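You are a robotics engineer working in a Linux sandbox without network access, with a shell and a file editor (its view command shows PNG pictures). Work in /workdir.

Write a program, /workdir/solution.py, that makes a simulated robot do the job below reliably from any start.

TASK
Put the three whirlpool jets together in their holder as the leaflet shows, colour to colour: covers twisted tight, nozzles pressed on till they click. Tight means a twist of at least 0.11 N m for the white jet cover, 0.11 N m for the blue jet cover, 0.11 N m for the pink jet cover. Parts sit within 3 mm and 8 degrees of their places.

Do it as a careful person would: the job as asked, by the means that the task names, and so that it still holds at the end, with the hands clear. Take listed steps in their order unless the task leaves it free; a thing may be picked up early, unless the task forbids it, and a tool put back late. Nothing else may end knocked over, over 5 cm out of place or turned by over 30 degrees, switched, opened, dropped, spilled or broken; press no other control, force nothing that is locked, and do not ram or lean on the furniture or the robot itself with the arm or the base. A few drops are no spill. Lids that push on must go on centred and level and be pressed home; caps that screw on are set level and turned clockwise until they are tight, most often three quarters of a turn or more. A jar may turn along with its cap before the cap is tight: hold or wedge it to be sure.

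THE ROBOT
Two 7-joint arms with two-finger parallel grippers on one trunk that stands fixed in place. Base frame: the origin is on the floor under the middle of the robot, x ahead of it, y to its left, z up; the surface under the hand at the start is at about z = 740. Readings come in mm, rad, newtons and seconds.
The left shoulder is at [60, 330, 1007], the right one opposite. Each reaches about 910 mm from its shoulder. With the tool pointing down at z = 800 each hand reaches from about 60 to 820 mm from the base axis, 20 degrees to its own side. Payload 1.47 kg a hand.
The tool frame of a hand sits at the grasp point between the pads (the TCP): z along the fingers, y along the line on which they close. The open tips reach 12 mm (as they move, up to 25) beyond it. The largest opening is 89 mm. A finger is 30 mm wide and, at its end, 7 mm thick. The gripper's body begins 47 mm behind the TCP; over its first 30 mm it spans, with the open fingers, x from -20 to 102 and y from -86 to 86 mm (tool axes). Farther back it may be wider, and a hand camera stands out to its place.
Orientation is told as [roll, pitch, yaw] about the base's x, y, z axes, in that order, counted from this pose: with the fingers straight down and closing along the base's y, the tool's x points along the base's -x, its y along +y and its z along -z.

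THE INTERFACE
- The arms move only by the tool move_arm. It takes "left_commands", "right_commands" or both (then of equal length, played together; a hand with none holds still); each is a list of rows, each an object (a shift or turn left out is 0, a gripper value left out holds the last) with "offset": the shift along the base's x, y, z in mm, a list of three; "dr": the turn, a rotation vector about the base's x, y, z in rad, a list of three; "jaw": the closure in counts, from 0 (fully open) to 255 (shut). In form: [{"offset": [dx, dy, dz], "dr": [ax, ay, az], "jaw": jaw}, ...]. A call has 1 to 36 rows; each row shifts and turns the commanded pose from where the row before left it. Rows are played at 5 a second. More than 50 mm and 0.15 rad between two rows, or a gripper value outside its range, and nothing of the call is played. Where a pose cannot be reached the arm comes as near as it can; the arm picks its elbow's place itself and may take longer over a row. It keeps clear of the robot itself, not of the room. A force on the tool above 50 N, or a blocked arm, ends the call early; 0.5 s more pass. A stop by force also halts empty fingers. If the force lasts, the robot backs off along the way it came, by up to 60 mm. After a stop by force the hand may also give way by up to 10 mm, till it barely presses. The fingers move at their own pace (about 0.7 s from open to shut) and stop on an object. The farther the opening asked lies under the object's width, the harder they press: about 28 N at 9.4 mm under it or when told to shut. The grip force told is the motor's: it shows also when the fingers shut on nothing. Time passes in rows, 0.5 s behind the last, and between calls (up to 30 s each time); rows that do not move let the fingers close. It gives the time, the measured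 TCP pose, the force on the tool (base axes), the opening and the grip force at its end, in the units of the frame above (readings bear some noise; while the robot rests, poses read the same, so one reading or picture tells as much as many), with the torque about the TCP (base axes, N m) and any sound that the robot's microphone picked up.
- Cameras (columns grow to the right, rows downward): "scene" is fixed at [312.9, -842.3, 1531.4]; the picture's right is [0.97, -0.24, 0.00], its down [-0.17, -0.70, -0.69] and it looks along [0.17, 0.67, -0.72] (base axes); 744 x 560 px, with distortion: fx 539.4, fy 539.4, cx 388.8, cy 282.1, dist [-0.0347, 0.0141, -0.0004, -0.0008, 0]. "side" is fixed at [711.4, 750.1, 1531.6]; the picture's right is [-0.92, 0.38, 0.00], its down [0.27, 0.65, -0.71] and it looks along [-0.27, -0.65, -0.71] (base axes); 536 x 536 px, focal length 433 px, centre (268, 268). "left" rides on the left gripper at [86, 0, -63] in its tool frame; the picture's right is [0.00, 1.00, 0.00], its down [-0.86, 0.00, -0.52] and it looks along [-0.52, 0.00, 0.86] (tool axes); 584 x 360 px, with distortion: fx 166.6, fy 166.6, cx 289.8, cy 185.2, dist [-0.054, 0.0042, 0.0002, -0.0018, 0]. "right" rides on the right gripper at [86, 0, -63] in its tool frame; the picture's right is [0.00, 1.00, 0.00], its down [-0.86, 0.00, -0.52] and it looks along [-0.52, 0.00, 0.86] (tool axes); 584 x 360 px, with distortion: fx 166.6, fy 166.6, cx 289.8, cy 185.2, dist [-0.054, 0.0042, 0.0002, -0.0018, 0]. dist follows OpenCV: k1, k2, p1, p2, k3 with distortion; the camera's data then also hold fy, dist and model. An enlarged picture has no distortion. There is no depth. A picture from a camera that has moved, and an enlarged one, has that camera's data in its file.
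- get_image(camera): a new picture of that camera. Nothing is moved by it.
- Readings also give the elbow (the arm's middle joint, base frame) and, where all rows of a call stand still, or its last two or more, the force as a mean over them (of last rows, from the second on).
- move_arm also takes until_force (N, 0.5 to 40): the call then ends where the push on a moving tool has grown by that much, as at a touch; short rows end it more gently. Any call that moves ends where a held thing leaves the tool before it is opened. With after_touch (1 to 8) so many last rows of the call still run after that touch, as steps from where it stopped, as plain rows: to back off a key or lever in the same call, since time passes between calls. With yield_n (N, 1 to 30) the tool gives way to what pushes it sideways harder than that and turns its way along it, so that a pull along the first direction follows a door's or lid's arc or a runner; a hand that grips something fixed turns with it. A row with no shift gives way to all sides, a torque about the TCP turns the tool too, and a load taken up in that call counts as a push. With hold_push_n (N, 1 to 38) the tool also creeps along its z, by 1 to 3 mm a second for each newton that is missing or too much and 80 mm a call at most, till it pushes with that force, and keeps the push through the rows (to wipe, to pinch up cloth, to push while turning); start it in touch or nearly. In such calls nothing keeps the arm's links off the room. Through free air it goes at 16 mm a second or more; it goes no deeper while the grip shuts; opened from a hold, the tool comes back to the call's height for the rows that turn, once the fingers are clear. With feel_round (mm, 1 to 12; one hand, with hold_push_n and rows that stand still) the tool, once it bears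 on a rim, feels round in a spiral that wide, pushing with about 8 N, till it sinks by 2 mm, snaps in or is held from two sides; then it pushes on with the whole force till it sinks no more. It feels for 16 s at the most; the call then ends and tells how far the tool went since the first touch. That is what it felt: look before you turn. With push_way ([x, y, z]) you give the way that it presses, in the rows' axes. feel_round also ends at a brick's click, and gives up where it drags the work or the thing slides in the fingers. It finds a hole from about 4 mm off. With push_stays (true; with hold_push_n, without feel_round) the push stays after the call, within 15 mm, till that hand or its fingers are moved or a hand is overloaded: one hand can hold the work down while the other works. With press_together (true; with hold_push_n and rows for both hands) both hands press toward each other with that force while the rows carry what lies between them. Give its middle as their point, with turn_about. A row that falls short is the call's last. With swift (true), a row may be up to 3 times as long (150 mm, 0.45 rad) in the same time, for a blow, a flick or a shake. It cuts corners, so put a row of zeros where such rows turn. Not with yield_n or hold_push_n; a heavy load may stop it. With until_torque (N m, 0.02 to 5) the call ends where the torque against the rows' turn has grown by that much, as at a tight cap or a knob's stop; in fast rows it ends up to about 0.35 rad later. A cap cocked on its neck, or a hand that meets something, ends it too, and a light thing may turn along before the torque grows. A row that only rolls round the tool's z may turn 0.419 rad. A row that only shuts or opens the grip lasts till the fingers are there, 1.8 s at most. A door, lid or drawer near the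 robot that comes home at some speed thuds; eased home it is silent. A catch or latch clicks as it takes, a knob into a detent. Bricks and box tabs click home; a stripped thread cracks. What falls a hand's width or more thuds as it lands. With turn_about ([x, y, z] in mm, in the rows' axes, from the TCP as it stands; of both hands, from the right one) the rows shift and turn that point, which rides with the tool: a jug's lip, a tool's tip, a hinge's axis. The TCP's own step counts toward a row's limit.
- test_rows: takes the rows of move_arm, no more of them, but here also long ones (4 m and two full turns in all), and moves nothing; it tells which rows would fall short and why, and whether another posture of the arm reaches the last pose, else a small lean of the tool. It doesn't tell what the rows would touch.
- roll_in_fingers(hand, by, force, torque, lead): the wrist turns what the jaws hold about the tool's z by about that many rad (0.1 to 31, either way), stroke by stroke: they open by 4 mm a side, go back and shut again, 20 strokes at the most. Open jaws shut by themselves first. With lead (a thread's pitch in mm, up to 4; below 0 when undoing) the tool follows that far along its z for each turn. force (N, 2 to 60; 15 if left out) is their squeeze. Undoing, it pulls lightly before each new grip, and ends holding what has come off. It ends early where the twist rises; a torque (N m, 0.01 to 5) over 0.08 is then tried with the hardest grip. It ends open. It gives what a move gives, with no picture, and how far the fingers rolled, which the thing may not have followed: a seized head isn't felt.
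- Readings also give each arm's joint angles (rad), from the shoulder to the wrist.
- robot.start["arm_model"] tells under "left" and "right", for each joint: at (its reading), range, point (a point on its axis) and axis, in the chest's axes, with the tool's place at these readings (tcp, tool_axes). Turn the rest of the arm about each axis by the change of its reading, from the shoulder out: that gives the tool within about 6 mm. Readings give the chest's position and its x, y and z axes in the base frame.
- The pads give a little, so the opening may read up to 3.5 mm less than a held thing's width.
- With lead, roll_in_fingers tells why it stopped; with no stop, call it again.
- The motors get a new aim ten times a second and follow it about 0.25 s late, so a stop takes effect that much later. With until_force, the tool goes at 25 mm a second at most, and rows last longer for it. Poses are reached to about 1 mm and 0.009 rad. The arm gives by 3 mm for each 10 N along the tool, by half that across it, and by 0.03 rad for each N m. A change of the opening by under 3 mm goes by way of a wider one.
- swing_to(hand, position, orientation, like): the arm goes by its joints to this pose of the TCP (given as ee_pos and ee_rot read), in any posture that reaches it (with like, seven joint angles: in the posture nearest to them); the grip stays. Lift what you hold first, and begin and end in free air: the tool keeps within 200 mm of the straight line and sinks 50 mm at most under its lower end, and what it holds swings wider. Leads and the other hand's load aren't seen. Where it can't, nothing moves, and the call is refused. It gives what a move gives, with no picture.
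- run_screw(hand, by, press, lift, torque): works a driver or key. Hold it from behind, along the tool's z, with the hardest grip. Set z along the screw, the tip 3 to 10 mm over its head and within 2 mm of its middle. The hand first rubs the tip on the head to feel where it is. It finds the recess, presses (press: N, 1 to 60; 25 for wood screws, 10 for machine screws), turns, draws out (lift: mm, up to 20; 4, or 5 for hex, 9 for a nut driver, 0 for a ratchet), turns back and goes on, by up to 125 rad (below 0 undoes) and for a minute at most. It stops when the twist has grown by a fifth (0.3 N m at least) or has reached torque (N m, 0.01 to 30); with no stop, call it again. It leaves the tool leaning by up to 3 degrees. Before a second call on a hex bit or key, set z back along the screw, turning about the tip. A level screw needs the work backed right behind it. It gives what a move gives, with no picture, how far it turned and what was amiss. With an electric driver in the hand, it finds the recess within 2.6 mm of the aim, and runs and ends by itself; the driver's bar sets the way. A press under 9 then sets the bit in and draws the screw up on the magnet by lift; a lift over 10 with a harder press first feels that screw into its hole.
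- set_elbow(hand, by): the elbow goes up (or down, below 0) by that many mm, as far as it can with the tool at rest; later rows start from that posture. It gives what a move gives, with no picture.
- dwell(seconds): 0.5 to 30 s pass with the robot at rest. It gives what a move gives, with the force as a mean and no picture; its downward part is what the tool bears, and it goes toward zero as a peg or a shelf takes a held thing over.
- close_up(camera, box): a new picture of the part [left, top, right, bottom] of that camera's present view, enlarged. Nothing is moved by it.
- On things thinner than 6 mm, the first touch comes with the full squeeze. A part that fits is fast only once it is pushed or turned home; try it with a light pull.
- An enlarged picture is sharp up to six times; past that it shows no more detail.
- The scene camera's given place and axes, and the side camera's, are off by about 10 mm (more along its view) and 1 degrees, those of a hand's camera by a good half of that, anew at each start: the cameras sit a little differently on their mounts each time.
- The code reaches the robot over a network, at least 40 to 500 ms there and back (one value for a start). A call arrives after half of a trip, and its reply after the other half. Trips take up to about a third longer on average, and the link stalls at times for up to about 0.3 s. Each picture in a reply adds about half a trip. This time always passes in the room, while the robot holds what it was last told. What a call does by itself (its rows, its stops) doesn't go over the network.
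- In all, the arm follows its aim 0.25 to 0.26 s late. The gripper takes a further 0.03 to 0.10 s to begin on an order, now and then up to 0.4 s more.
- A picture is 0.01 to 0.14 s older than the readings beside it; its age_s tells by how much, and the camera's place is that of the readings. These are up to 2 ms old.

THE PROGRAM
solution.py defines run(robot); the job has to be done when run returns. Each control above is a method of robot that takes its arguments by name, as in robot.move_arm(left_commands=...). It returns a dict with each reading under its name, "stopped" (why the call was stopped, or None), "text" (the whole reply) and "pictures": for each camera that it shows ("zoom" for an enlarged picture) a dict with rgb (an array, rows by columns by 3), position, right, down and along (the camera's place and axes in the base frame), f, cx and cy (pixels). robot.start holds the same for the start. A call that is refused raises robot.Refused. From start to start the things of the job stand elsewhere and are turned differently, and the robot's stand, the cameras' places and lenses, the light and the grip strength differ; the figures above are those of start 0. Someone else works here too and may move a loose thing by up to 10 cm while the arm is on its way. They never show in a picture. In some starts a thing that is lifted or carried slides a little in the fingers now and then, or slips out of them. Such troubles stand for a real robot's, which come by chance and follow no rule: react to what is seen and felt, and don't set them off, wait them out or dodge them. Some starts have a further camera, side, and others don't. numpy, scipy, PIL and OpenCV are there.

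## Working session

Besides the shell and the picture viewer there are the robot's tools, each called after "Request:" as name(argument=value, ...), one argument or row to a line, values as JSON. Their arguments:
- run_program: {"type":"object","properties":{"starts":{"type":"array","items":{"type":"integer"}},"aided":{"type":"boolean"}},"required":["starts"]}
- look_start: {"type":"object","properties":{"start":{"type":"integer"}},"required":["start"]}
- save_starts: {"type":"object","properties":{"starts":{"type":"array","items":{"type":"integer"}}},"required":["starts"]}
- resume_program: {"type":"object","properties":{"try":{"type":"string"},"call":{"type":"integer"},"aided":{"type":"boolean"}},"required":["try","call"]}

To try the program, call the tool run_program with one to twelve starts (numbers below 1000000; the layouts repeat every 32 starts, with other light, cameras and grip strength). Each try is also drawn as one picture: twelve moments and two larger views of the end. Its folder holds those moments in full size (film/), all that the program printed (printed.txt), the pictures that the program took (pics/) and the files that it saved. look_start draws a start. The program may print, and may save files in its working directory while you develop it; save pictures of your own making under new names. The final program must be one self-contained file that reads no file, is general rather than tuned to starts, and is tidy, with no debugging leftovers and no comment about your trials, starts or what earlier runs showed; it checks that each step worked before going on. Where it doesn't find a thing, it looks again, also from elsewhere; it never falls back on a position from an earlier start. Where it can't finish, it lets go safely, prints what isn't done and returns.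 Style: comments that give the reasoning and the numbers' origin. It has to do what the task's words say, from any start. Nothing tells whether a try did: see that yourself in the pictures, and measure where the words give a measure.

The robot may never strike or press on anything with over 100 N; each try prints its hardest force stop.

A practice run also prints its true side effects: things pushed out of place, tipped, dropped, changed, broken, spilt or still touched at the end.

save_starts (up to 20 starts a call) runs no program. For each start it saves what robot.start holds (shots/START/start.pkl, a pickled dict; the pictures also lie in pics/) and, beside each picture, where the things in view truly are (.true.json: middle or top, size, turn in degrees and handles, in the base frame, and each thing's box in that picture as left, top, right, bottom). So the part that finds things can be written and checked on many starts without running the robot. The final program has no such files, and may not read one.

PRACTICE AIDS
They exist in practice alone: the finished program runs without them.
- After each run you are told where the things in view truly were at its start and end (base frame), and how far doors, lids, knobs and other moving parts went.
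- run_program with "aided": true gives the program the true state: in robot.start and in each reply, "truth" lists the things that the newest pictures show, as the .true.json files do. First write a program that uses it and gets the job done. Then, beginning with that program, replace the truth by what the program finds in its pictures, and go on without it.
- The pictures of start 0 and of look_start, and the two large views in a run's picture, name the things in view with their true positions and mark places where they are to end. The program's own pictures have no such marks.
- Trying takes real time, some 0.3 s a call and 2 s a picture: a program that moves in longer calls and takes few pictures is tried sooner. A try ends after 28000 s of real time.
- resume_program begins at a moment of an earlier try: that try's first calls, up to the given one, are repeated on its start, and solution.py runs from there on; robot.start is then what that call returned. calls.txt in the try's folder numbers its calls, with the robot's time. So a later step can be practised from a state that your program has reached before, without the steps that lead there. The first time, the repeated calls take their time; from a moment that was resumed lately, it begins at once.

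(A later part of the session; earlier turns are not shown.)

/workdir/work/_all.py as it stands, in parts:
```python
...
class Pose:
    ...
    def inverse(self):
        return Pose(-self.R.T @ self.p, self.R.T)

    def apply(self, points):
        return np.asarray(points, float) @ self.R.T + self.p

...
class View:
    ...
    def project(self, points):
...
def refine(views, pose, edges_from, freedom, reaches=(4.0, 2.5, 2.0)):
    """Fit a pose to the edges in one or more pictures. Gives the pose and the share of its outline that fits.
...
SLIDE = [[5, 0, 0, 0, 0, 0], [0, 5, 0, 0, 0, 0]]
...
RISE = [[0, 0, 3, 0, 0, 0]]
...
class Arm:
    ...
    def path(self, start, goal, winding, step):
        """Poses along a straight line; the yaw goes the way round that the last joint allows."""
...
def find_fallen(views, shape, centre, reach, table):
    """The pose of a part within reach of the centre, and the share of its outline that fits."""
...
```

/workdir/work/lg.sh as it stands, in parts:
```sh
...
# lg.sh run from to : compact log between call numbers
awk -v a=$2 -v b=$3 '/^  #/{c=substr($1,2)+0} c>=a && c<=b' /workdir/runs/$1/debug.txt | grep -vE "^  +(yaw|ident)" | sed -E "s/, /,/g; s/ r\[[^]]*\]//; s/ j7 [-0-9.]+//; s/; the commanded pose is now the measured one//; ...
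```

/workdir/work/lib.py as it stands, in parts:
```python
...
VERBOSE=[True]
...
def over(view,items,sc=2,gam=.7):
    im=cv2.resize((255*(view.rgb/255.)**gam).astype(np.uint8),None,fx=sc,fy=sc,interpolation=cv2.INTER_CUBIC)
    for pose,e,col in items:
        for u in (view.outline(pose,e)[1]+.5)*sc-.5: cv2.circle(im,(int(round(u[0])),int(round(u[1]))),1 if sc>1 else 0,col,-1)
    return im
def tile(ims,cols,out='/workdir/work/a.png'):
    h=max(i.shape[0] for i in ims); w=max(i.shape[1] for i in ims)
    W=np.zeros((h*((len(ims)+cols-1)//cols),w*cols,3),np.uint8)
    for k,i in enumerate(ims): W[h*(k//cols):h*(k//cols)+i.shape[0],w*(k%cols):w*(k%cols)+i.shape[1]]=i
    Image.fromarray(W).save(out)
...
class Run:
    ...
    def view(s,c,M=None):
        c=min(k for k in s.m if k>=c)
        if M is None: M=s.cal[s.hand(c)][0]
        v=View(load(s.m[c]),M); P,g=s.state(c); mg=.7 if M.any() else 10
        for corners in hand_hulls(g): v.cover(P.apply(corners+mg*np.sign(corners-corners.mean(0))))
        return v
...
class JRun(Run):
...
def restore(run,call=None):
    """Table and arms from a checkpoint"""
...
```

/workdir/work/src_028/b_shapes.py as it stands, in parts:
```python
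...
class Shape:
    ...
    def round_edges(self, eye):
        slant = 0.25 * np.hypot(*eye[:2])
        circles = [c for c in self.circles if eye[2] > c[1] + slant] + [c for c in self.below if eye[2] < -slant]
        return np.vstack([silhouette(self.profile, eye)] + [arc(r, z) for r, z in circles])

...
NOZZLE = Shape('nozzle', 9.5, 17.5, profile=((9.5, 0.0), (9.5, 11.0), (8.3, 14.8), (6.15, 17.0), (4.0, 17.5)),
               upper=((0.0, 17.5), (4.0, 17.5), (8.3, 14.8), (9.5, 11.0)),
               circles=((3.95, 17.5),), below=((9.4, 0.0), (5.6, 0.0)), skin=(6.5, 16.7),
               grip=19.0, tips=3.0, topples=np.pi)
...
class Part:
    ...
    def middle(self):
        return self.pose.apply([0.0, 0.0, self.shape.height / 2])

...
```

```bash
cd /workdir; n=$(grep -n "===== nozzle 1 -1" runs/028_start99/debug.txt | cut -d: -f1); tail -n +$n runs/028_start99/debug.txt | grep -vE "yaw (cover|hous)|  fallen|ident|'seconds'| pic " | sed -E "s/, /,/g; s/; the commanded pose is now the measured one//; s/ F\[[^]]*\] M[-0-9.]+//" | awk 'NR>22' | cut -c1-260 | head -170
```

```text
FOUND nozzle 1 [711.67,-36.47,754.98] -122.387 2.356 True
HUNT nozzle [710.0,-38.0,755.0] 28.181 0.481
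GRASP right nozzle [711.67,-36.47,754.98] yaw/tip -0.077 [-0.02,-0.2,0.0] wound 0.506 stretch 583.342 cost 22.108 gap 33.0 True
  #644 t1044 r n4  p[698.0,-40.5,808.1] r[0.005,-0.204,-0.087] gap 32.6/0 j7 -2.34 
  #645 t1045 r n2  p[698.5,-39.7,808.3] r[0.005,-0.204,-0.086] gap 32.6/0 j7 -2.34 
  #646 t1047 r n8 {'until_force': 8.0} p[697.7,-40.1,778.7] r[0.005,-0.204,-0.086] gap 32.6/0 j7 -2.33 
  #647 t1048 r n3  p[696.7,-39.3,778.4] r[-0.002,-0.2,-0.075] gap 32.6/0 j7 -2.33 
  #648 t1050 r n3  p[697.7,-38.0,778.2] r[-0.003,-0.2,-0.075] gap 32.6/0 j7 -2.33 
  #649 t1052 r n7 {'until_force': 8.0} p[698.4,-37.6,768.6] r[-0.002,-0.201,-0.077] gap 32.6/0 j7 -2.33 
  #650 t1052 r n1  p[698.4,-37.6,768.5] r[-0.002,-0.2,-0.075] gap 22.0/28 j7 -2.33 
HELD [-10.16,2.18,15.96] gap 22.0
TROUBLE the fingers closed to 22 mm,which is not the nozzle
  #651 t1054 r n1  p[698.4,-37.6,768.5] r[-0.002,-0.2,-0.075] gap 32.1/0 j7 -2.33 
  #652 t1056 r n9  p[697.1,-37.4,814.6] r[-0.002,-0.2,-0.075] gap 32.1/0 j7 -2.35 
  #653 t1058 r n6  p[661.9,-54.4,929.9] r[0.0,0.0,0.073] gap 88.7/0 j7 -2.63 
  #657 t1061 r n4  p[679.6,-45.1,854.7] r[-0.002,0.0,0.082] gap 88.7/0 j7 -2.63 
  #660 t1064 r n4  p[655.8,-4.2,854.9] r[0.0,0.001,0.149] gap 88.7/0 j7 -2.62 
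  #663 t1066 r n5  p[696.4,-90.9,853.8] r[0.0,0.002,0.009] gap 88.7/0 j7 -2.63 
HUNT nozzle [708.0,-32.0,755.0] 28.181 0.574
  #666 t1073 r n7  p[533.8,-5.2,853.1] r[0.002,0.002,0.248] gap 88.7/0 j7 -2.57 
  #669 t1076 r n5  p[555.6,75.4,854.1] r[-0.002,0.002,0.335] gap 88.7/0 j7 -2.57 
  #672 t1079 r n5  p[618.2,-14.3,857.1] r[-0.003,0.0,0.164] gap 88.7/0 j7 -2.59 
HUNT nozzle [542.06,-0.37,755.0] 88.0 0.543
  #675 t1100 r n6  p[531.5,-129.4,854.5] r[-0.004,-0.002,0.049] gap 88.7/0 j7 -2.63 
  #678 t1103 r n5  p[571.8,-53.2,854.0] r[-0.002,0.0,0.143] gap 88.7/0 j7 -2.58 
  #681 t1106 r n5  p[615.5,-155.7,855.8] r[0.0,-0.002,-0.044] gap 88.7/0 j7 -2.61 
HUNT nozzle [541.94,-125.37,755.0] 88.0 0.504
  #684 t1129 r n13  p[340.2,-428.6,958.0] r[0.002,0.0,-0.801] gap 88.7/0 j7 -2.76 
  #685 t1132 l n12  p[532.4,129.4,855.5] r[0.004,-0.002,-0.053] gap 88.2/0 j7 -2.77 
  #688 t1135 l n5  p[614.2,154.5,856.3] r[0.004,-0.002,0.042] gap 88.2/0 j7 -2.78 
  #691 t1138 l n5  p[571.4,52.7,854.5] r[0.002,-0.001,-0.148] gap 88.2/0 j7 -2.75 
HUNT nozzle [542.17,124.63,755.0] 88.0 0.513
  #694 t1160 l n7  p[719.5,149.7,855.0] r[-0.002,0.002,0.078] gap 88.2/0 j7 -2.78 
  #697 t1163 l n4  p[727.4,194.5,854.8] r[0.002,0.0,0.145] gap 88.2/0 j7 -2.80 
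  #700 t1166 l n5  p[703.7,107.7,855.2] r[0.0,-0.002,0.016] gap 88.2/0 j7 -2.78 
HUNT nozzle [806.0,126.0,755.0] 25.788 0.36
  #703 t1174 l n7  p[538.9,141.4,943.3] r[0.002,0.003,-0.032] gap 88.2/0 j7 -2.79 
  #707 t1177 l n7  p[370.5,140.5,944.4] r[-0.002,-0.002,-0.199] gap 88.2/0 j7 -2.83 
  #713 t1183 l n9  p[368.8,420.8,944.8] r[0.002,-0.001,0.634] gap 88.2/0 j7 -2.68 
  #717 t1187 l n7  p[537.7,421.3,945.5] r[0.005,0.002,0.536] gap 88.2/0 j7 -2.81 
  #719 t1189 l n7  p[719.6,421.7,943.4] r[0.001,-0.25,0.487] gap 88.2/0 j7 -2.78 
  #721 t1192 l n10  p[700.7,141.6,941.6] r[0.003,-0.248,0.059] gap 88.2/0 j7 -2.72 
  #725 t1198 l n14  p[340.2,432.2,958.3] r[0.004,0.0,0.794] gap 88.2/0 j7 -2.53 
  #726 t1200 r n11  p[540.3,-140.9,941.9] r[0.002,0.004,0.023] gap 88.7/0 j7 -2.71 
  #730 t1204 r n7  p[368.4,-140.2,944.3] r[-0.003,0.002,0.196] gap 88.7/0 j7 -2.99 
  #742 t1214 r n9  p[368.7,-420.6,944.9] r[0.003,0.002,-0.637] gap 88.7/0 j7 -2.88 
  #744 t1216 r n7  p[540.0,-419.0,944.1] r[-0.004,0.004,-0.539] gap 88.7/0 j7 -2.77 
  #746 t1219 r n7  p[721.2,-417.3,943.2] r[0.003,-0.252,-0.489] gap 88.8/0 j7 -2.61 
  #748 t1222 r n10  p[701.0,-139.8,944.6] r[0.002,-0.255,-0.063] gap 88.8/0 j7 -2.56 
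  #752 t1226 r n8  p[532.8,-5.9,854.4] r[0.0,-0.002,0.251] gap 88.5/0 j7 -2.58 
  #755 t1229 r n5  p[556.0,77.3,854.3] r[0.004,0.0,0.335] gap 88.5/0 j7 -2.57 
  #758 t1232 r n5  p[617.7,-11.5,854.4] r[0.002,-0.002,0.164] gap 88.5/0 j7 -2.59 
HUNT nozzle [542.06,-0.37,755.0] 88.0 0.456
  #761 t1255 r n6  p[532.4,-126.3,854.9] r[0.004,0.002,0.047] gap 88.8/0 j7 -2.63 
  #764 t1258 r n5  p[571.3,-52.5,856.9] r[0.0,0.002,0.141] gap 88.3/0 j7 -2.58 
  #767 t1261 r n5  p[613.2,-153.0,854.4] r[0.0,0.0,-0.042] gap 88.3/0 j7 -2.60 
HUNT nozzle [541.94,-125.37,755.0] 88.0 0.474
  #770 t1284 r n13  p[339.6,-427.2,957.8] r[0.0,-0.002,-0.805] gap 88.3/0 j7 -2.75 
  #771 t1287 l n12  p[532.1,130.3,855.1] r[-0.002,0.0,-0.054] gap 88.2/0 j7 -2.80 
  #774 t1290 l n5  p[612.9,157.3,854.2] r[0.0,0.0,0.04] gap 88.2/0 j7 -2.81 
  #777 t1293 l n5  p[570.2,54.8,854.9] r[0.005,-0.002,-0.15] gap 88.2/0 j7 -2.78 
HUNT nozzle [542.17,124.63,755.0] 88.0 0.473
  #780 t1314 l n5  p[653.8,0.8,855.8] r[0.003,-0.004,-0.167] gap 88.2/0 j7 -2.79 
  #783 t1317 l n4  p[671.0,42.2,855.4] r[-0.002,0.0,-0.093] gap 88.2/0 j7 -2.78 
  #786 t1320 l n5  p[625.1,-39.5,854.7] r[0.004,-0.004,-0.236] gap 88.2/0 j7 -2.78 
HUNT nozzle [706.0,-32.0,755.0] 27.794 0.584
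  #789 t1326 l n8  p[718.3,152.0,854.9] r[0.002,0.0,0.077] gap 88.2/0 j7 -2.80 
  #792 t1329 l n4  p[727.3,196.6,854.0] r[0.003,0.0,0.145] gap 88.2/0 j7 -2.82 
  #795 t1332 l n5  p[703.3,108.6,853.0] r[0.002,0.0,0.014] gap 88.2/0 j7 -2.80 
HUNT nozzle [806.0,126.0,755.0] 25.788 0.327
  #798 t1341 l n16  p[174.2,-25.6,851.8] r[0.007,-0.002,-0.914] gap 88.2/0 j7 -2.86 
  #801 t1344 l n5  p[246.4,-70.9,852.7] r[0.005,0.0,-0.794] gap 88.2/0 j7 -2.76 
  #804 t1347 l n5  p[142.6,-107.1,852.9] r[0.005,0.0,-1.039] gap 88.2/0 j7 -2.73 
HUNT nozzle [178.0,-38.0,755.0] 22.194 0.413
  #807 t1353 l n5  p[170.5,-2.9,854.5] r[0.0,0.002,-0.906] gap 88.2/0 j7 -2.92 
  #810 t1356 l n5  p[243.6,-47.9,853.7] r[0.0,-0.002,-0.773] gap 88.2/0 j7 -2.79 
  #813 t1358 l n5  p[138.8,-81.7,853.8] r[0.002,-0.003,-1.035] gap 88.2/0 j7 -2.79 
HUNT nozzle [174.0,-14.0,755.0] 23.0 0.426
  #816 t1364 l n7  p[172.3,88.4,852.3] r[0.0,-0.003,-0.794] gap 88.2/0 j7 -2.97 
  #819 t1367 l n5  p[249.2,50.6,852.9] r[-0.002,-0.003,-0.625] gap 88.2/0 j7 -2.88 
  #822 t1370 l n5  p[150.1,5.2,852.8] r[0.0,0.0,-0.954] gap 88.2/0 j7 -2.92 
HUNT nozzle [178.0,76.0,755.0] 22.194 0.444
  #825 t1376 l n5  p[167.7,122.5,855.6] r[-0.002,0.0,-0.754] gap 88.2/0 j7 -2.92 
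  #828 t1379 l n5  p[244.7,90.6,855.8] r[0.002,-0.002,-0.567] gap 88.2/0 j7 -2.85 
  #831 t1382 l n5  p[146.0,39.7,854.4] r[0.002,0.002,-0.934] gap 88.2/0 j7 -2.91 
HUNT nozzle [172.0,112.0,755.0] 23.0 0.378
  #834 t1387 l n6  p[173.5,156.8,853.7] r[0.002,0.002,-0.646] gap 88.2/0 j7 -2.89 
  #837 t1390 l n5  p[256.3,133.5,854.1] r[-0.002,-0.003,-0.444] gap 88.2/0 j7 -2.84 
  #840 t1392 l n5  p[164.6,73.7,852.8] r[0.0,0.002,-0.838] gap 88.2/0 j7 -2.92 
HUNT nozzle [180.0,148.0,755.0] 20.6 0.362
  #843 t1399 l n14  p[195.3,264.4,853.9] r[-0.002,0.0,0.089] gap 88.2/0 j7 -2.04 left hand out of reach,approached as far as the arm can: row 7 (row 7: the arm would meet the robot's body; short by 8.0 mm and 0.035 rad)
  #844 t1400 l n17  p[195.2,264.3,853.7] r[0.004,-0.002,0.087] gap 88.2/0 j7 -2.04 left hand out of reach,approached as far as the arm can: row 1 (row 1: the arm would meet the robot's body; short by 9.0 mm and 0.052 rad)
TROUBLE the left hand did not get through: it fell short
  #845 t1401 l n1  p[195.2,264.3,853.8] r[0.004,-0.002,0.089] gap 88.2/0 j7 -2.04 
  #846 t1403 l n9  p[196.1,264.1,900.6] r[0.004,-0.002,0.087] gap 88.2/0 j7 -2.00 
  #847 t1404 l n4  p[196.1,264.2,904.6] r[0.003,-0.002,0.065] gap 88.2/0 j7 -2.02 left hand out of reach,approached as far as the arm can: row 1 (row 1: the arm would meet the robot's body; short by 12.0 mm and 0.07 rad)
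  #848 t1405 l n4  p[196.1,264.2,904.4] r[0.003,-0.002,0.065] gap 88.2/0 j7 -2.02 left hand out of reach,approached as far as the arm can: row 1 (row 1: the arm would meet the robot's body; short by 8.0 mm and 0.052 rad)
TROUBLE the left hand did not get through: it fell short
  #849 t1406 l n1  p[196.1,264.2,904.4] r[0.003,-0.002,0.065] gap 88.2/0 j7 -2.02 
  #850 t1408 l n9  p[196.3,264.5,950.0] r[0.003,-0.002,0.065] gap 88.2/0 j7 -2.10 
  #851 t1409 l n4  p[196.5,264.7,948.1] r[0.004,-0.002,0.055] gap 88.2/0 j7 -2.10 left hand out of reach,approached as far as the arm can: row 1 (row 1: the arm would meet the robot's body; short by 9.0 mm and 0.07 rad)
  #852 t1410 l n3  p[196.5,264.7,948.2] r[0.004,-0.002,0.055] gap 88.2/0 j7 -2.10 left hand out of reach,approached as far as the arm can: row 1 (row 1: the arm would meet the robot's body; short by 9.0 mm and 0.087 rad)
TROUBLE the left hand did not get through: it fell short
  #853 t1410 l n1  p[196.5,264.7,948.2] r[0.004,-0.002,0.055] gap 88.2/0 j7 -2.10 
  #854 t1413 l n9  p[196.5,264.0,992.7] r[0.004,-0.002,0.055] gap 88.2/0 j7 -2.10 
  #855 t1414 l n4  p[195.2,263.6,951.0] r[-0.002,0.0,-0.051] gap 88.2/0 j7 -2.56 left hand out of reach,approached as far as the arm can: row 2 (row 2: the arm would meet the robot's body; short by 20.0 mm and 0.052 rad)
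  #856 t1415 l n4  p[195.1,263.5,949.8] r[-0.002,0.0,-0.051] gap 88.2/0 j7 -2.56 left hand out of reach,approached as far as the arm can: row 1 (row 1: the arm would meet the robot's body; short by 7.0 mm and 0.017 rad)
TROUBLE the left hand did not get through: it fell short
  #857 t1416 l n1  p[195.1,263.5,949.8] r[-0.002,0.0,-0.051] gap 88.2/0 j7 -2.56 
  #858 t1418 l n9  p[195.9,263.5,995.2] r[-0.002,0.0,-0.051] gap 88.2/0 j7 -2.55 
  #859 t1420 l n4  p[196.5,262.8,956.4] r[0.0,0.005,-0.082] gap 88.2/0 j7 -2.57 left hand out of reach,approached as far as the arm can: row 2 (row 2: the arm would meet the robot's body; short by 26.0 mm and 0.017 rad)
  #860 t1420 l n4  p[196.5,262.8,956.6] r[-0.002,0.005,-0.082] gap 88.2/0 j7 -2.57 left hand out of reach,approached as far as the arm can: row 1 (row 1: the arm would meet the robot's body; short by 9.0 mm and 0.0 rad)
TROUBLE the left hand did not get through: it fell short
  #861 t1421 l n1  p[196.5,262.8,956.6] r[-0.002,0.005,-0.082] gap 88.2/0 j7 -2.57 
  #862 t1424 l n9  p[196.6,263.0,1001.4] r[0.0,0.005,-0.082] gap 88.2/0 j7 -2.58 
  #863 t1424 l n4  p[195.6,264.2,963.9] r[0.002,0.002,-0.096] gap 88.2/0 j7 -2.62 left hand out of reach,approached as far as the arm can: row 2 (row 2: the arm would meet the robot's body; short by 35.0 mm and 0.017 rad)
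  #864 t1425 l n5  p[195.6,264.2,964.0] r[0.002,0.002,-0.096] gap 88.2/0 j7 -2.62 left hand out of reach,approached as far as the arm can: row 1 (row 1: the arm would meet the robot's body; short by 8.0 mm and 0.0 rad)
TROUBLE the left hand did not get through: it fell short
  #865 t1426 l n1  p[195.6,264.2,964.0] r[0.002,0.002,-0.096] gap 88.2/0 j7 -2.62 
  #866 t1428 l n9  p[196.0,263.7,1010.2] r[0.002,0.002,-0.096] gap 88.2/0 j7 -2.61 
  #867 t1430 l n4  p[195.2,264.7,965.9] r[0.0,-0.002,-0.096] gap 88.2/0 j7 -2.61 left hand out of reach,approached as far as the arm can: row 2 (row 2: the arm would meet the robot's body; short by 35.0 mm and 0.0 rad)
  #868 t1430 l n5  p[195.3,264.6,966.0] r[0.0,-0.003,-0.096] gap 88.2/0 j7 -2.61 left hand out of reach,approached as far as the arm can: row 1 (row 1: the arm would meet the robot's body; short by 9.0 mm and 0.0 rad)
TROUBLE the left hand did not get through: it fell short
  #869 t1431 l n1  p[195.3,264.6,966.0] r[0.0,-0.003,-0.096] gap 88.2/0 j7 -2.61 
  #870 t1434 l n9  p[195.9,264.4,1010.5] r[0.0,-0.003,-0.096] gap 88.2/0 j7 -2.62 
  #871 t1435 l n5  p[194.9,264.3,966.0] r[0.002,-0.002,-0.103] gap 88.2/0 j7 -2.61 left hand out of reach,approached as far as the arm can: row 2 (row 2: the arm would meet the robot's body; short by 8.0 mm and 0.0 rad)
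  #872 t1436 l n5  p[195.0,264.3,966.2] r[0.0,-0.002,-0.105] gap 88.2/0 j7 -2.61 left hand out of reach,approached as far as the arm can: row 1 (row 1: the arm would meet the robot's body; short by 9.0 mm and 0.0 rad)
TROUBLE the left hand did not get through: it fell short
  #873 t1436 l n1  p[195.0,264.3,966.2] r[0.0,-0.002,-0.105] gap 88.2/0 j7 -2.61 
  #874 t1439 l n9  p[195.6,263.2,1009.9] r[0.0,-0.002,-0.105] gap 88.2/0 j7 -2.62 
  #875 t1440 l n5  p[194.5,265.2,965.2] r[0.002,-0.002,-0.103] gap 88.2/0 j7 -2.62 left hand out of reach,approached as far as the arm can: row 2 (row 2: the arm would meet the robot's body; short by 9.0 mm and 0.0 rad)
  #876 t1441 l n5  p[194.5,265.1,965.5] r[0.0,-0.002,-0.105] gap 88.2/0 j7 -2.62 left hand out of reach,approached as far as the arm can: row 1 (row 1: the arm would meet the robot's body; short by 9.0 mm and 0.0 rad)
TROUBLE the left hand did not get through: it fell short
  #877 t1441 l n1  p[194.5,265.1,965.5] r[0.002,-0.002,-0.105] gap 88.2/0 j7 -2.62 
  #878 t1444 l n9  p[196.9,264.5,1010.3] r[0.0,-0.002,-0.105] gap 88.2/0 j7 -2.62 
  #879 t1445 l n5  p[196.9,263.6,961.2] r[0.003,0.002,-0.096] gap 88.2/0 j7 -2.61 left hand out of reach,approached as far as the arm can: row 2 (row 2: the arm would meet the robot's body; short by 4.0 mm and 0.0 rad)
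  #880 t1446 l n5  p[196.9,263.6,961.3] r[0.003,0.002,-0.096] gap 88.2/0 j7 -2.61 left hand out of reach,approached as far as the arm can: row 1 (row 1: the arm would meet the robot's body; short by 9.0 mm and 0.0 rad)
TROUBLE the left hand did not get through: it fell short
  #881 t1446 l n1  p[196.9,263.6,961.4] r[0.003,0.002,-0.096] gap 88.2/0 j7 -2.61 
  #882 t1449 l n9  p[197.1,263.6,1007.2] r[0.003,0.002,-0.096] gap 88.2/0 j7 -2.62 
  #883 t1450 l n4  p[195.4,263.7,964.5] r[0.004,0.001,-0.105] gap 88.2/0 j7 -2.62 left hand out of reach,approached as far as the arm can: row 2 (row 2: the arm would meet the robot's body; short by 33.0 mm and 0.0 rad)
  #884 t1451 l n5  p[195.4,263.7,964.7] r[0.004,0.001,-0.105] gap 88.2/0 j7 -2.62 left hand out of reach,approached as far as the arm can: row 1 (row 1: the arm would meet the robot's body; short by 9.0 mm and 0.0 rad)
TROUBLE the left hand did not get through: it fell short
  #885 t1452 l n1  p[195.4,263.7,964.7] r[0.004,0.001,-0.105] gap 88.2/0 j7 -2.62 
  #886 t1454 l n9  p[196.0,263.7,1010.0] r[0.004,0.0,-0.105] gap 88.2/0 j7 -2.62 
  #887 t1455 l n4  p[195.8,263.8,963.8] r[-0.005,0.002,-0.096] gap 88.2/0 j7 -2.62 left hand out of reach,approached as far as the arm can: row 2 (row 2: the arm would meet the robot's body; short by 32.0 mm and 0.0 rad)
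  #888 t1456 l n5  p[195.8,263.8,963.9] r[-0.005,0.002,-0.098] gap 88.2/0 j7 -2.62 left hand out of reach,approached as far as the arm can: row 1 (row 1: the arm would meet the robot's body; short by 9.0 mm and 0.0 rad)
TROUBLE the left hand did not get through: it fell short
Traceback (most recent call last):
  File "solution.py",line 2169,in run
    job.work()
    ~~~~~~~~^^
  File "solution.py",line 2133,in work
    self.fill(self.seats[0])
    ~~~~~~~~~^^^^^^^^^^^^^^^
  File "solution.py",line 2087,in fill
    raise GiveUp(f'the {seat.shape.name} could not be put on its seat')
<run_path>.GiveUp: the nozzle could not be put on its seat

  #889 t1458 l n9  p[339.4,429.3,958.8] r[0.002,-0.002,0.794] gap 88.2/0 j7 -2.37 
```

```bash
cd /workdir; sed -n 80,290p src/h_plan.py
```

```text
            block = np.linspace(*ends, count, axis=axis)
        points.append(block.reshape(-1, 3))
    return np.vstack(points)


def clearance(heights, pose, points):
    points = pose.apply(points)
    return float(np.min(points[:, 2] - heights[cell(points)]))


def strain(arm, pose):
    """A cost for poses near the ends of the arm's reach, where it is least sure."""
    return max(0.0, abs(arm.stretch(pose) - 390.0) - 180.0) / 40.0


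def grip_pose(shape, yaw, lean, inset=None):
    """The tool's pose on a part that stands at the origin, with the fingers' lowest corner at the height of its tips.

    inset is the part's place along the pads' width.
    """
    axes = tool_axes(yaw, lean)
    if inset is None:
        # A leaning hand holds a part near that corner, which leaves it the most of the pads. A nozzle
        # is always held off the middle, so that the fingers pass the cover's knob 4 mm farther out.
        inset = 9.0 * np.sign(lean) if lean else -4.0 * (shape is NOZZLE)
    height = shape.tips + FINGER_HALF * abs(np.sin(lean)) - inset * np.sin(lean)
    return Pose(height * UP - axes @ [inset, 0.0, tip_depth(shape.grip)], axes)


def grip_yaws(shape):
    """Yaws of the hand against a part's own."""
    # A cover is held on the flats between the knob's twelve lobes, with the studs beside the fingers, one in view.
    return np.radians([15, 45, 135, 165, 195, 225, 315, 345] if shape is COVER else np.arange(0, 360, 15))


def righting(shape, held):
    """The lean of the hand that brings a held part nearest to upright.

    Gives that lean, the part as it then hangs with the tool at the origin and at no yaw, and how far
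    the fingers then reach below it.
    """
    leans = np.linspace(*LEAN_RANGE, 124)
    lean = leans[np.argmax(-np.sin(leans) * held.R[0, 2] - np.cos(leans) * held.R[2, 2])]
    hanging = Part(shape, Pose(np.zeros(3), tool_axes(0.0, lean)) @ held)
    depth = tip_depth(shape.grip) * np.cos(lean) + FINGER_HALF * abs(np.sin(lean))
    return lean, hanging, max(0.0, hanging.foot[2] + depth)


def upright_grips(part):
    """Poses of the tool that hold a standing part, each with a cost."""
    for lean, yaw in product(LEANS, part.pose.yaw + grip_yaws(part.shape)):
        yield grip_pose(part.shape, yaw, lean).shifted(part.pose.p), 7.0 * abs(lean)


def fallen_grips(part):
    """Poses of the tool that hold a fallen part, each with a cost.

    The fingers close level and across the part's axis, so that a change of lean can right it. A
    small part can be got out of a corner in any other way as well.
    """
    shape, axis, foot = part.shape, part.pose.R[:, 2], part.foot
    # The cover's studs may be anywhere, so the fingers stay over them. Other parts can be held higher than usual.
    lifts = [STUD_TOP + 2.0 - shape.tips] if shape is COVER else np.array([0.0, 0.2, 0.4]) * (shape.height - shape.tips)
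    insets = (-9.0, -4.0, 0.0, 4.0, 9.0) if shape in SMALL else (None,)
    for yaw in heading(axis) + np.radians(np.arange(0, 360, 15)):
        closing = level(yaw + np.pi / 2)
        askew = abs(closing @ axis)
        if askew > 0.2 and shape not in SMALL:
            continue
        if shape in SMALL:
            stance = Pose(foot)
        else:
            anchor, tilted = (shape.tips + 6.0) * UP, turn(closing * np.arctan2(axis @ level(yaw), axis[2]))
            stance = Pose(part.pose.apply(anchor) - tilted @ anchor, tilted)
        for lean, inset, lift in product(LEANS, insets, lifts):
            pose = stance @ grip_pose(shape, yaw, lean, inset).shifted(lift * UP)
            held = pose.inverse() @ part.pose
            # How far the pads reach onto the straight stretch that they squeeze.
            straight = (0.0, shape.profile[1][1] if shape in SMALL else shape.height)
            overlap = tip_depth(shape.grip) - held.apply(np.outer(straight, UP))[:, 2].min()
            if overlap > 2.0:
                _, hanging, fall = righting(shape, held)
                yield pose, (4.0 * abs(lean) + 6.0 * (hanging.pose.tilt + askew) + 0.5 * fall + 0.2 * lift
                             + 0.1 * abs(inset or 0.0) + 0.7 * max(0.0, 8.0 - overlap))


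def least_width(part, tool):
    """How far the fingers may close on a part. One that lies askew to them can turn its flat ends to the pads."""
    return part.shape.height if abs(tool.R[:, 1] @ part.pose.R[:, 2]) > 0.5 else part.shape.grip


def look_pose(tool, shape):
    """Set back from a seat, so that the camera sees it past the fingers and their load."""
    return tool.shifted(level(heading(tool.R[:, 0]), -max(45.0, shape.radius + 28.0)) + 40.0 * UP)


def seating(arm, held, seat, winding):
    """The best pose of the tool for setting a held part on its seat, as (cost, pose), or None."""
    target = seat.pose(arm.holder)
    tool = target @ held.inverse()
    # The fingers have to stand upright to fit into the housing and past the knob.
    if tool.R[2, 2] > -np.cos(0.15):
        return None
    if seat.shape is HOUSING:
        # The camera has to see the lug.
        spins = [0.0] if abs(held.R[1, 0]) < 0.75 and held.R[0, 0] > 0 else []
    elif seat.shape is COVER:
        spins = [0.0, np.pi]
    elif seat.shape is NOZZLE:
        # The camera on the outer side, where the knob hides nothing.
        spins = [heading(seat.stud * target.R[:, 0]) - heading(tool.R[:, 0])]
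    else:
        spins = np.radians(np.arange(0, 360, 20))
    options = []
    for spin in spins:
        tool = target @ Pose(np.zeros(3), about_z(spin)) @ held.inverse()
        # Clockwise unwinds the left wrist and winds the right one.
        ends = arm.wound(tool) - arm.side * np.array([COVER_TURN + COVER_ON, -COVER_BACK]) * (seat.shape is COVER)
        look = look_pose(tool, seat.shape)
        if (arm.reaches(tool) and arm.reaches(look) and 0.15 < min(ends) and max(ends) < 6.0
                and abs(arm.wound(look) - arm.wound(tool)) < 1):
            options.append((0.3 * abs(arm.wound(tool) - winding) + strain(arm, tool) + 0.5 * strain(arm, look), tool))
    return min(options, key=lambda option: option[0], default=None)


def best_grasp(table, arms, active, parts, seat):
    """The cheapest grasp of one of the parts, or None."""
    best = None
    for part in parts:
        fits = [(table.heights(margin, [part]), part.shape.grip + play, cost) for margin, play, cost in ROOM]
        for (pose, cost), arm in product(fallen_grips(part) if part.fallen else upright_grips(part), arms):
            cost += (strain(arm, pose) + 0.45 * abs(arm.wound(pose) - arm.winding) + 0.5 * (arm is not active)
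                     + apart(part.middle, seat.pose(arm.holder).p) / 400.0)
            if (best and cost > best.cost) or not (arm.reaches(pose) and arm.reaches(pose.shifted(50.0 * UP))):
                continue
            gap, tightness = next(((gap, extra) for heights, gap, extra in fits
                                   if clearance(heights, pose, hand_points(gap)) >= 0), (None, None))
            # Nothing else may lie between the fingers as they close.
            if gap is None or clearance(fits[-1][0], pose, hand_points(least_width(part, pose))) < 0:
                continue
            # A part that can't go straight to its seat has to be set down on the way.
            seated = not part.fallen and seating(arm, pose.inverse() @ part.pose, seat, arm.wound(pose))
            cost += tightness + (seated[0] if seated else 10.0) + 4.0 * sum(
                apart(pose.p, other.p) < 10 and angle_between(pose, other) < 0.4 for other in table.failed)
            if best is None or cost < best.cost:
                best = Grasp(arm, part, pose, gap, cost)
    return best


def wall_grasp(table, arms, part):
    """A grasp of a bush that lies against the inside of a housing's wall, or None.

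    The fingers close along the wall. Opened to 21, their corners touch it when the TCP is 21 from
    the pin; so they come down 6 nearer to the pin.
    """
    for housing in table.placed:
        if part.shape is BUSH and housing.shape is HOUSING and 8.0 < apart(housing.middle, part.middle) < 38.0:
            outward = heading(part.middle - housing.middle)
            floor = housing.pose.p + level(outward, 21.0) + HOUSING_FLOOR * UP
            for arm, yaw in product(arms, (outward, outward + np.pi)):
                pose = grip_pose(BUSH, yaw, 0.0).shifted(floor)
                if least_width(part, pose) < BUSH.grip:
                    # Closing so far, they have to pass over a bush that may be on the pin.
                    pose = pose.shifted(BUSH.height * UP)
                if arm.reaches(pose) and arm.reaches(pose.shifted(50.0 * UP)):
                    return Grasp(arm, part, pose, 21.0, slide=level(outward, 6.0))
    return None


def is_wedged(holder, part):
    """Whether a small part lies where two jets are too close together for the fingers to get round it."""
    x, y, z = holder.inverse().apply(part.middle)
    return part.shape in SMALL and abs(x) < 34.0 and abs(abs(y) - RING_PITCH / 2) < 17.0 and z < PLATE_TOP + RIM_TOP


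def resting_place(table, arms, arm, seat):
    """A pose of the tool that sets its load on free table, from where a hand can take it straight to the seat."""
    shape = arm.load.shape
    lean, hanging, fall = righting(shape, arm.load.pose)
    foot = hanging.foot - fall * UP
    grips = [(other, grip_pose(shape, yaw, 0.0)) for other in arms for yaw in grip_yaws(shape)]
    grips = [(other, grip) for other, grip in grips if seating(other, grip.inverse(), seat, 0.0)]
    heights = table.heights(4.0)
    room = CELL * cv2.distanceTransform((table.bare & (heights < TABLE)).astype(np.uint8), cv2.DIST_L2, 5)
    spots, room = MAP[::8, ::8].reshape(-1, 3), room[::8, ::8].ravel() - shape.radius
    here, goal = arm.pose, seat.pose(arm.holder).p
    costs = (np.linalg.norm((spots - here.p)[:, :2], axis=1) + np.linalg.norm((spots - goal)[:, :2], axis=1)
             + 8.0 * np.maximum(0, 45.0 - room))
    points = hand_points(shape.grip + PLAY)

    def is_easy(other, tool):
        """With some margin, since the part won't stand exactly as planned."""
        return (other.reaches(tool) and other.reaches(tool.shifted([0.0, -15.0 * other.side, 50.0]))
                and strain(other, tool) < 0.6 and 0.4 < other.wound(tool) < 5.7
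                and clearance(heights, tool.shifted(2.0 * UP), points) > 0)

    for k in sorted(np.flatnonzero(room > 14.0), key=costs.__getitem__):
        spot = at_height(spots[k], arm.holder.p[2])
        if not any(other.reaches(Pose(spot, tool_axes(other.bearing(spot) + np.pi))) for other, _ in grips):
            continue
        for spin in sorted(np.arange(-3.0, 3.1, 0.5), key=abs):
            yaw = yaw_and_tipping(here.R)[0] + arm.bearing(spot) - arm.bearing(here.p) + spin
            tool = Pose(spot - about_z(yaw) @ foot, tool_axes(yaw, lean))
            rest = Pose(spot, about_z(yaw + hanging.pose.yaw))
            if is_easy(arm, tool) and any(is_easy(other, rest @ grip) for other, grip in grips):
                return tool
    raise Trouble('there is no free place to set the part down')
```

```bash
cd /workdir; python3 work/t32.py 028_start99 637 640 643 659 662 665; cat src/g_parts_fallen.py; grep -n "NOZZLE = " -B2 -A8 src/b_shapes.py; grep -n "FITS" src/g_parts.py | head -4
```

```text
# ----------------------------------------------------------------------------------------------
# Finding a part that has fallen. It may lie in any way, also on the holder or on other parts,
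# where its colour doesn't set it off. So all poses in which it could rest are tried against the
# edges in pictures from several sides.
# ----------------------------------------------------------------------------------------------

WAYS = 8


def attitudes(shape):
    """The ways in which a part can lie, so close together that its rim differs by 6 from one to the next."""
    step = min(6.0 / shape.radius, 0.45)
    for tilt in np.linspace(0.0, shape.topples, int(np.ceil(shape.topples / step)) + 1):
        for way in np.linspace(0.0, 2 * np.pi, max(1, round(2 * np.pi * np.sin(tilt) / step)), endpoint=False):
            yield turn(level(way, tilt))


def resting(heights, shape, attitude, spots):
    """The origins of a part that is lowered in this attitude over each spot till it bears."""
    origins = spots * [1, 1, 0] - attitude[:, 2] * [1, 1, 0] * shape.height / 2
    points = shape.bearing_points @ attitude.T
    origins[:, 2] = np.max(heights[cell(origins[:, None] + points)] - points[:, 2], axis=1)
    return origins


def edge_maps(view, slack):
    """For each of eight directions, the support of the best edge within slack pixels of each pixel."""
    size = 2 * int(round(slack)) + 1
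    maps = []
    for way in np.arange(WAYS) * np.pi / WAYS:
        strength = np.linalg.norm(view.slope_u * np.cos(way) + view.slope_v * np.sin(way), axis=2)
        across = np.linalg.norm(view.slope_v * np.cos(way) - view.slope_u * np.sin(way), axis=2)
        strength = np.maximum(strength - across, 0) * (view.covered == 0)
        maps.append(cv2.dilate(strength / (strength + 6 * view.grain), np.ones((size, size))))
    return np.array(maps, np.float32)


def outline_support(view, maps, shape, attitude, origins):
    """How well the part's outline lies on edges, for each of these origins, which lie close together."""
    pose = Pose(np.median(origins, axis=0), attitude)
    edges = shape.round_edges(pose.inverse().apply(view.camera.p))[::3]
    along = view.project(pose.apply(edges[:, :3] + 0.05 * edges[:, 3:])) - view.project(pose.apply(edges[:, :3]))
    ways = np.round(np.arctan2(along[:, 0], -along[:, 1]) / np.pi * WAYS).astype(int) % WAYS
    pixels = np.round(view.project(origins[:, None] + edges[:, :3] @ attitude.T))
    columns, rows = (np.clip(pixels[..., k], 0, maps.shape[2 - k] - 1).astype(int) for k in (0, 1))
    return np.mean(maps[ways, rows, columns] * view.shows(pixels), axis=1)


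def find_fallen(views, shape, centre, reach, table):
    """The pose of a part within reach of the centre, and the share of its outline that fits."""
    # What was seen only poorly may be a piece of the very part that is sought.
    heights = np.maximum(table.heights(0.0, [part for part in table.loose if not part.sure]), TABLE)
    step = CELL if shape.radius < 20 else 1.5 * CELL
    maps = [edge_maps(view, 0.6 * step / view.pixel_size(centre)) for view in views]
    guesses = []
    # The outline depends on where the part is seen from, so the area is searched in squares of 50.
    borders = np.linspace(-reach, reach, int(np.ceil(reach / 25.0)) + 1)
    for x, y, attitude in product(zip(borders, borders[1:]), zip(borders, borders[1:]), attitudes(shape)):
        origins = resting(heights, shape, attitude, centre + plan_grid(x, y, 0.0, step).reshape(-1, 3))
        support = sum(outline_support(view, layers, shape, attitude, origins) for view, layers in zip(views, maps))
        guesses.append((support.max(), Pose(origins[np.argmax(support)], attitude)))
    best, tried = (None, 0.0), []
    for support, guess in sorted(guesses, key=lambda guess: -guess[0]):
        middle = Part(shape, guess).middle
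        if sum(apart(middle, other) < shape.radius for other in tried) < 4 and len(tried) < 24:
            tried.append(middle)
            tipping = [[0, 0, 0, *(0.2 * guess.R[:, k])] for k in (0, 1)]
            pose, share = refine(views, guess, shape.round_edges, SLIDE + RISE + tipping, (8.0, 5.0, 3.0, 2.0, 2.0))
            # What sinks into the things that are known, or floats over them, is one of those or an illusion.
            middle = Part(shape, pose).middle
            lift = pose.p[2] - resting(heights, shape, pose.R, middle[None])[0, 2]
            dbg('  fallen', support / len(views), middle, pose.tilt, share, lift)  #DBG
            known = any(part.shape is shape and np.linalg.norm(part.middle - middle) < 6 for part in table.phantoms)
            if -4.5 < lift < 8.0 and share > best[1] and not known:
                best = pose, share
    return best


175-              circles=(), skin=(43.0, COVER_TOP), grip=37.0, tips=17.0, topples=0.7, hollow=8.5,
176-              marks=stud_edges, period=np.pi)
177:NOZZLE = Shape('nozzle', 9.5, 17.5, profile=((9.5, 0.0), (9.5, 11.0), (8.3, 14.8), (6.15, 17.0), (4.0, 17.5)),
178-               upper=((0.0, 17.5), (4.0, 17.5), (8.3, 14.8), (9.5, 11.0)),
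179-               circles=((3.95, 17.5),), below=((9.4, 0.0), (5.6, 0.0)), skin=(6.5, 16.7),
180-               grip=19.0, tips=3.0, topples=np.pi)
181-# In the leaflet's order.
182-SHAPES = (HOUSING, BUSH, IMPELLER, COVER, NOZZLE)
183-# These are alike for all jets; the others have their jet's colour.
184-PLAIN = (BUSH, IMPELLER)
185-# These fit between the pads whichever way they lie.
3:FITS, FITS_WELL = 0.58, 0.66
89:    if share < FITS:
91:    sure = share > FITS_WELL and view.shows(view.project(pose.apply(shape.hull()))).mean() > 0.85
```

View /workdir/work/a.png

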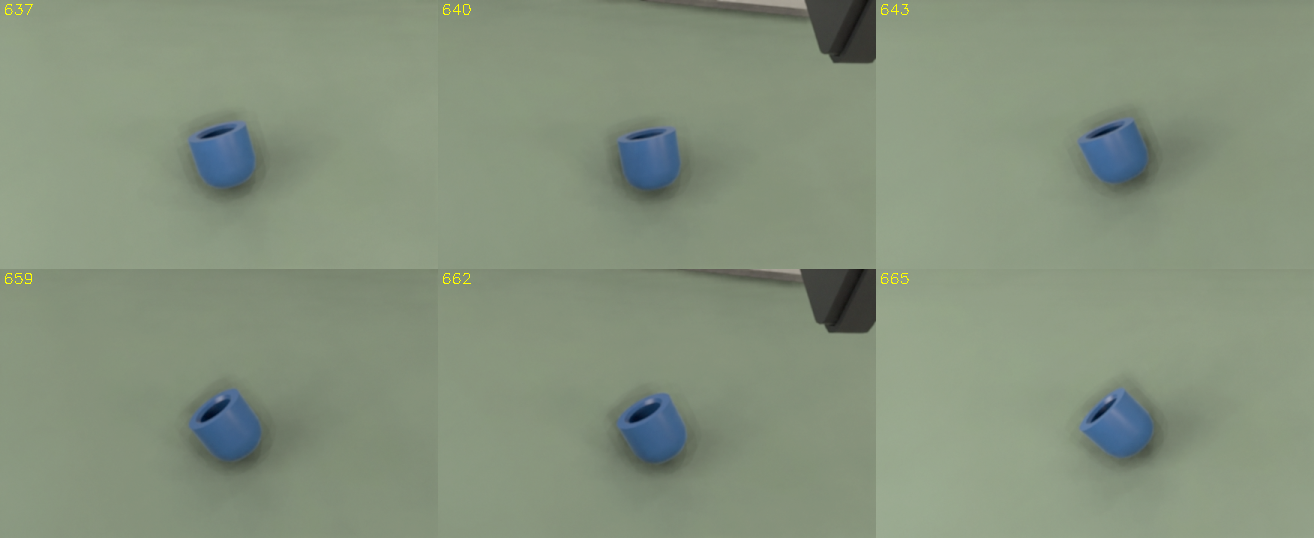

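```bash
cd /workdir; sed -n 1,150p src/b_shapes.py; cat > work/t42.py <<'E'
import sys; sys.path.insert(0,'/workdir/work')
from lib import *
VERBOSE[0]=False
R=JRun('028_start99'); T,link=restore('028_start99'); T.loose=[]
ims=[]
for calls,c in (((637,640,643),(710,-38,755.)),((659,662,665),(708,-32,755.)),((782,785,788),(706,-32,755.))):
    views=[R.view(k) for k in calls]
    pose,share=find_fallen(views,NOZZLE,np.array(c),28.,T); print(share,Part(NOZZLE,pose).middle.round(1),pose.R[:,2].round(2))
    for v in views:
        tip=[[0,0,0,*(0.2*pose.R[:,k])] for k in (0,1)]
        p,s=refine([v],pose,NOZZLE.round_edges,SLIDE+RISE+tip,(8.,5.,3.,2.,2.)); print('   ',round(s,2),Part(NOZZLE,p).middle.round(1),p.R[:,2].round(2))
        im=over(v,[(pose,NOZZLE.round_edges(pose.inverse().apply(v.camera.p)),(0,255,0))],3)
        u=(v.project(Part(NOZZLE,pose).middle)*3).astype(int); ims.append(np.ascontiguousarray(im[u[1]-190:u[1]+190,u[0]-200:u[0]+200][::-1,::-1]))
tile(ims,3)
E
python3 work/t42.py
```

```text
# ----------------------------------------------------------------------------------------------
# The things of the job. Sizes were measured in enlarged pictures from several sides, to about
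# 0.3 mm. A part's frame has its origin in the middle of its underside and z along its axis.
# ----------------------------------------------------------------------------------------------

def arc(radius, z, centre=(0.0, 0.0), start=0.0, span=2 * np.pi, count=60):
    """Edge points as rows of [point, tangent]."""
    a = start + span * (np.arange(count) + 0.5) / count
    return np.column_stack([centre[0] + radius * np.cos(a), centre[1] + radius * np.sin(a),
                            np.full(count, float(z)), -np.sin(a), np.cos(a), np.zeros(count)])


def segment(a, b, count):
    """Edge points along a straight edge, short of its corners."""
    a, b = np.array(a, float), np.array(b, float)
    points = a + np.linspace(0.12, 0.88, count)[:, None] * (b - a)
    return np.hstack([points, np.tile((b - a) / np.linalg.norm(b - a), (count, 1))])


def silhouette(profile, eye, count=90):
    """Edge points on the outline of a convex body of revolution, as seen from eye."""
    cloud = np.vstack([arc(r, z, count=96)[:, :3] for r, z in profile])
    sight = cloud.mean(0) - eye
    sight /= np.linalg.norm(sight)
    across = np.linalg.svd(sight[None])[2][1:]
    flat = (cloud - eye) @ across.T / ((cloud - eye) @ sight)[:, None]
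    order = cv2.convexHull((1000 * flat).astype(np.float32), returnPoints=False)[:, 0]
    order = np.append(order, order[0])
    length = np.append(0, np.cumsum(np.linalg.norm(np.diff(flat[order], axis=0), axis=1)))
    where = (np.arange(count) + 0.5) / count * length[-1]
    k = np.searchsorted(length, where) - 1
    a, b = cloud[order[k]], cloud[order[k + 1]]
    points = a + ((where - length[k]) / (length[k + 1] - length[k]))[:, None] * (b - a)
    return np.hstack([points, (b - a) / np.linalg.norm(b - a, axis=1)[:, None]])


def hidden_by_drum(points, eye, radius, bottom, top):
    """Which points lie behind an upright cylinder round the z axis."""
    hidden = np.zeros(len(points), bool)
    if eye[2] > top:
        for z in np.linspace(bottom, top, 9):
            share = (z - points[:, 2]) / (eye[2] - points[:, 2])
            crossing = points[:, :2] + share[:, None] * (eye[:2] - points[:, :2])
            hidden |= (share > 0) & (np.linalg.norm(crossing, axis=1) < radius)
    return hidden


RING_PITCH = 125.0
RING_INNER, RING_OUTER = 45.0, 51.1
PLATE_TOP, RING_TOP, LABEL_TOP = 7.7, 15.5, 8.3
LABEL_X = -67.3
PLATE_X, PLATE_Y = (-77.0, 60.0), 191.0


def holder_edges(eye):
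    """The holder's frame: origin under the middle ring, y along the row, the slots toward -x."""
    edges = []
    for y in (-RING_PITCH, 0.0, RING_PITCH):
        # A colour label is 50 x 12 inside a black border 2 wide.
        for half_x, half_y in ((6.0, 25.0), (8.0, 27.0)):
            corners = [(LABEL_X + sx * half_x, y + sy * half_y, LABEL_TOP)
                       for sx, sy in ((1, 1), (-1, 1), (-1, -1), (1, -1))]
            for k in range(4):
                edges.append(segment(corners[k - 1], corners[k], 5 if k % 2 else 12))
        # A ring shows its outer foot toward the eye; on its far side, its inner foot and outer top.
        for radius, z, toward in ((RING_OUTER, PLATE_TOP, True), (RING_OUTER, RING_TOP, False),
                                  (RING_INNER, PLATE_TOP, False)):
            ring = arc(radius, z, (0.0, y), -np.pi + 0.35, 2 * np.pi - 0.7, 40)
            outward = np.column_stack([ring[:, 4], -ring[:, 3]])
            facing = np.sum(outward * (eye[:2] - ring[:, :2]), axis=1) > 0
            edges.append(ring[facing == toward])
    return np.vstack(edges)


RIM_TOP, HOUSING_FLOOR = 28.0, 3.8
LUG_END, LUG_HALF, LUG_FOOT, LUG_TOP = 52.9, 5.9, 1.9, 10.7
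STUD_CIRCLE, STUD_RADIUS, STUD_TOP, STUD_DOT = 34.0, 5.5, 20.0, 3.2
KNOB_RADIUS, COVER_TOP = 19.0, 12.3


def lug_edges(eye):
    """The outline of the housing's lug, a box along the housing's x. Its creases are left out: they glint."""
    front = eye[0] > LUG_END
    z = LUG_FOOT if front else LUG_TOP
    edges = [segment((LUG_END, -LUG_HALF, z), (LUG_END, LUG_HALF, z), 8)]
    for y in (LUG_HALF, -LUG_HALF):
        side = eye[1] / y > 1
        z = LUG_FOOT if side else LUG_TOP
        edges.append(segment((45, y, z), (LUG_END, y, z), 8))
        if side != front:
            edges.append(segment((LUG_END, y, LUG_FOOT), (LUG_END, y, LUG_TOP), 6))
    edges = np.vstack(edges)
    return edges[~hidden_by_drum(edges[:, :3], eye, HOUSING.radius + 0.5, LUG_FOOT, RIM_TOP)]


def stud_edges(eye):
    """The black dots on the cover's two studs, which lie on the cover's x axis."""
    edges = np.vstack([arc(STUD_DOT, STUD_TOP, (x, 0.0), count=16) for x in (STUD_CIRCLE, -STUD_CIRCLE)])
    return edges[~hidden_by_drum(edges[:, :3], eye, KNOB_RADIUS + 0.5, STUD_TOP, COVER.height)]


def lathe(corners, spacing):
    """Points on the surface that a line through these (radius, z) corners sweeps round the z axis."""
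    rings = [np.linspace(a, b, int(np.hypot(a[0] - b[0], a[1] - b[1]) / spacing) + 2)
             for a, b in zip(corners, corners[1:])]
    return np.vstack([arc(r, z, count=int(2 * np.pi * r / spacing) + 1)[:, :3] for r, z in np.vstack(rings)])


@dataclass(frozen=True, eq=False)
class Shape:
    """A kind of part. Its outlines are given as (radius, z)."""
    name: str
    radius: float
    height: float
    profile: tuple          # the convex main body
    upper: tuple            # its upper side, from the axis to the rim
    circles: tuple          # the sharp circles that show from above
    skin: tuple             # a circle on which its colour shows
    grip: float             # its width where it is held
    tips: float             # height of the fingertips over its underside when it is held
    topples: float          # how far it can be tilted after a fall on the holder, which is 60 high at most
    below: tuple = ()       # the sharp circles that show from below
    hollow: float = 0.0     # how deep its underside is hollowed out inside its rim
    marks: object = None    # gives the edges that tell its yaw; None for a round part
    period: float = 0.0     # the turn after which it looks the same

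    def round_edges(self, eye):
        slant = 0.25 * np.hypot(*eye[:2])
        circles = [c for c in self.circles if eye[2] > c[1] + slant] + [c for c in self.below if eye[2] < -slant]
        return np.vstack([silhouette(self.profile, eye)] + [arc(r, z) for r, z in circles])

    def edges(self, eye):
        return np.vstack([self.round_edges(eye), self.marks(eye)]) if self.marks else self.round_edges(eye)

    def hull(self, margin=0.0):
        """A few points round the main body."""
        return np.vstack([arc(self.radius + margin, z, count=24)[:, :3]
                          for z in (-margin, self.profile[-1][1] + margin)])

    @cached_property
    def surface(self):
        """Points all over it, close enough to leave no cell of the map out."""
        points = [lathe(self.upper + ((self.radius, 0.0), (self.upper[0][0], 0.0)), 1.3)]
        if self is HOUSING:
            points.append(plan_grid((self.radius, LUG_END), (-LUG_HALF, LUG_HALF), LUG_TOP, 1.3).reshape(-1, 3))
        if self is COVER:
            stud = lathe(((0.0, STUD_TOP), (STUD_RADIUS, STUD_TOP)), 1.3)
            points += [stud + [x, 0.0, 0.0] for x in (STUD_CIRCLE, -STUD_CIRCLE)]
        return np.vstack(points)

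0.7407407407407407 [706.2 -39.2 748.7] [-0.63 -0.31 -0.71]
    0.86 [709.3 -38.5 743.9] [-0.58 -0.31 -0.75]
    0.81 [708.1 -39.5 745.9] [-0.61 -0.29 -0.74]
    0.8 [709.2 -37.1 742.7] [-0.64 -0.36 -0.68]
0.5740740740740741 [703.3 -35.2 747.9] [-0.57 -0.59 -0.57]
    0.78 [707.5 -34.6 741.7] [-0.48 -0.62 -0.61]
    0.69 [704.2 -35.4 746.6] [-0.56 -0.58 -0.59]
    0.72 [706.3 -33.3 742.7] [-0.46 -0.71 -0.53]
0.6259259259259259 [701.3 -34.5 750.8] [-0.73 -0.56 -0.39]
    0.66 [702.4 -34.7 749.5] [-0.72 -0.56 -0.42]
    0.71 [702.  -35.2 749.6] [-0.73 -0.51 -0.45]
    0.77 [703.7 -35.  747.8] [-0.79 -0.54 -0.29]
```

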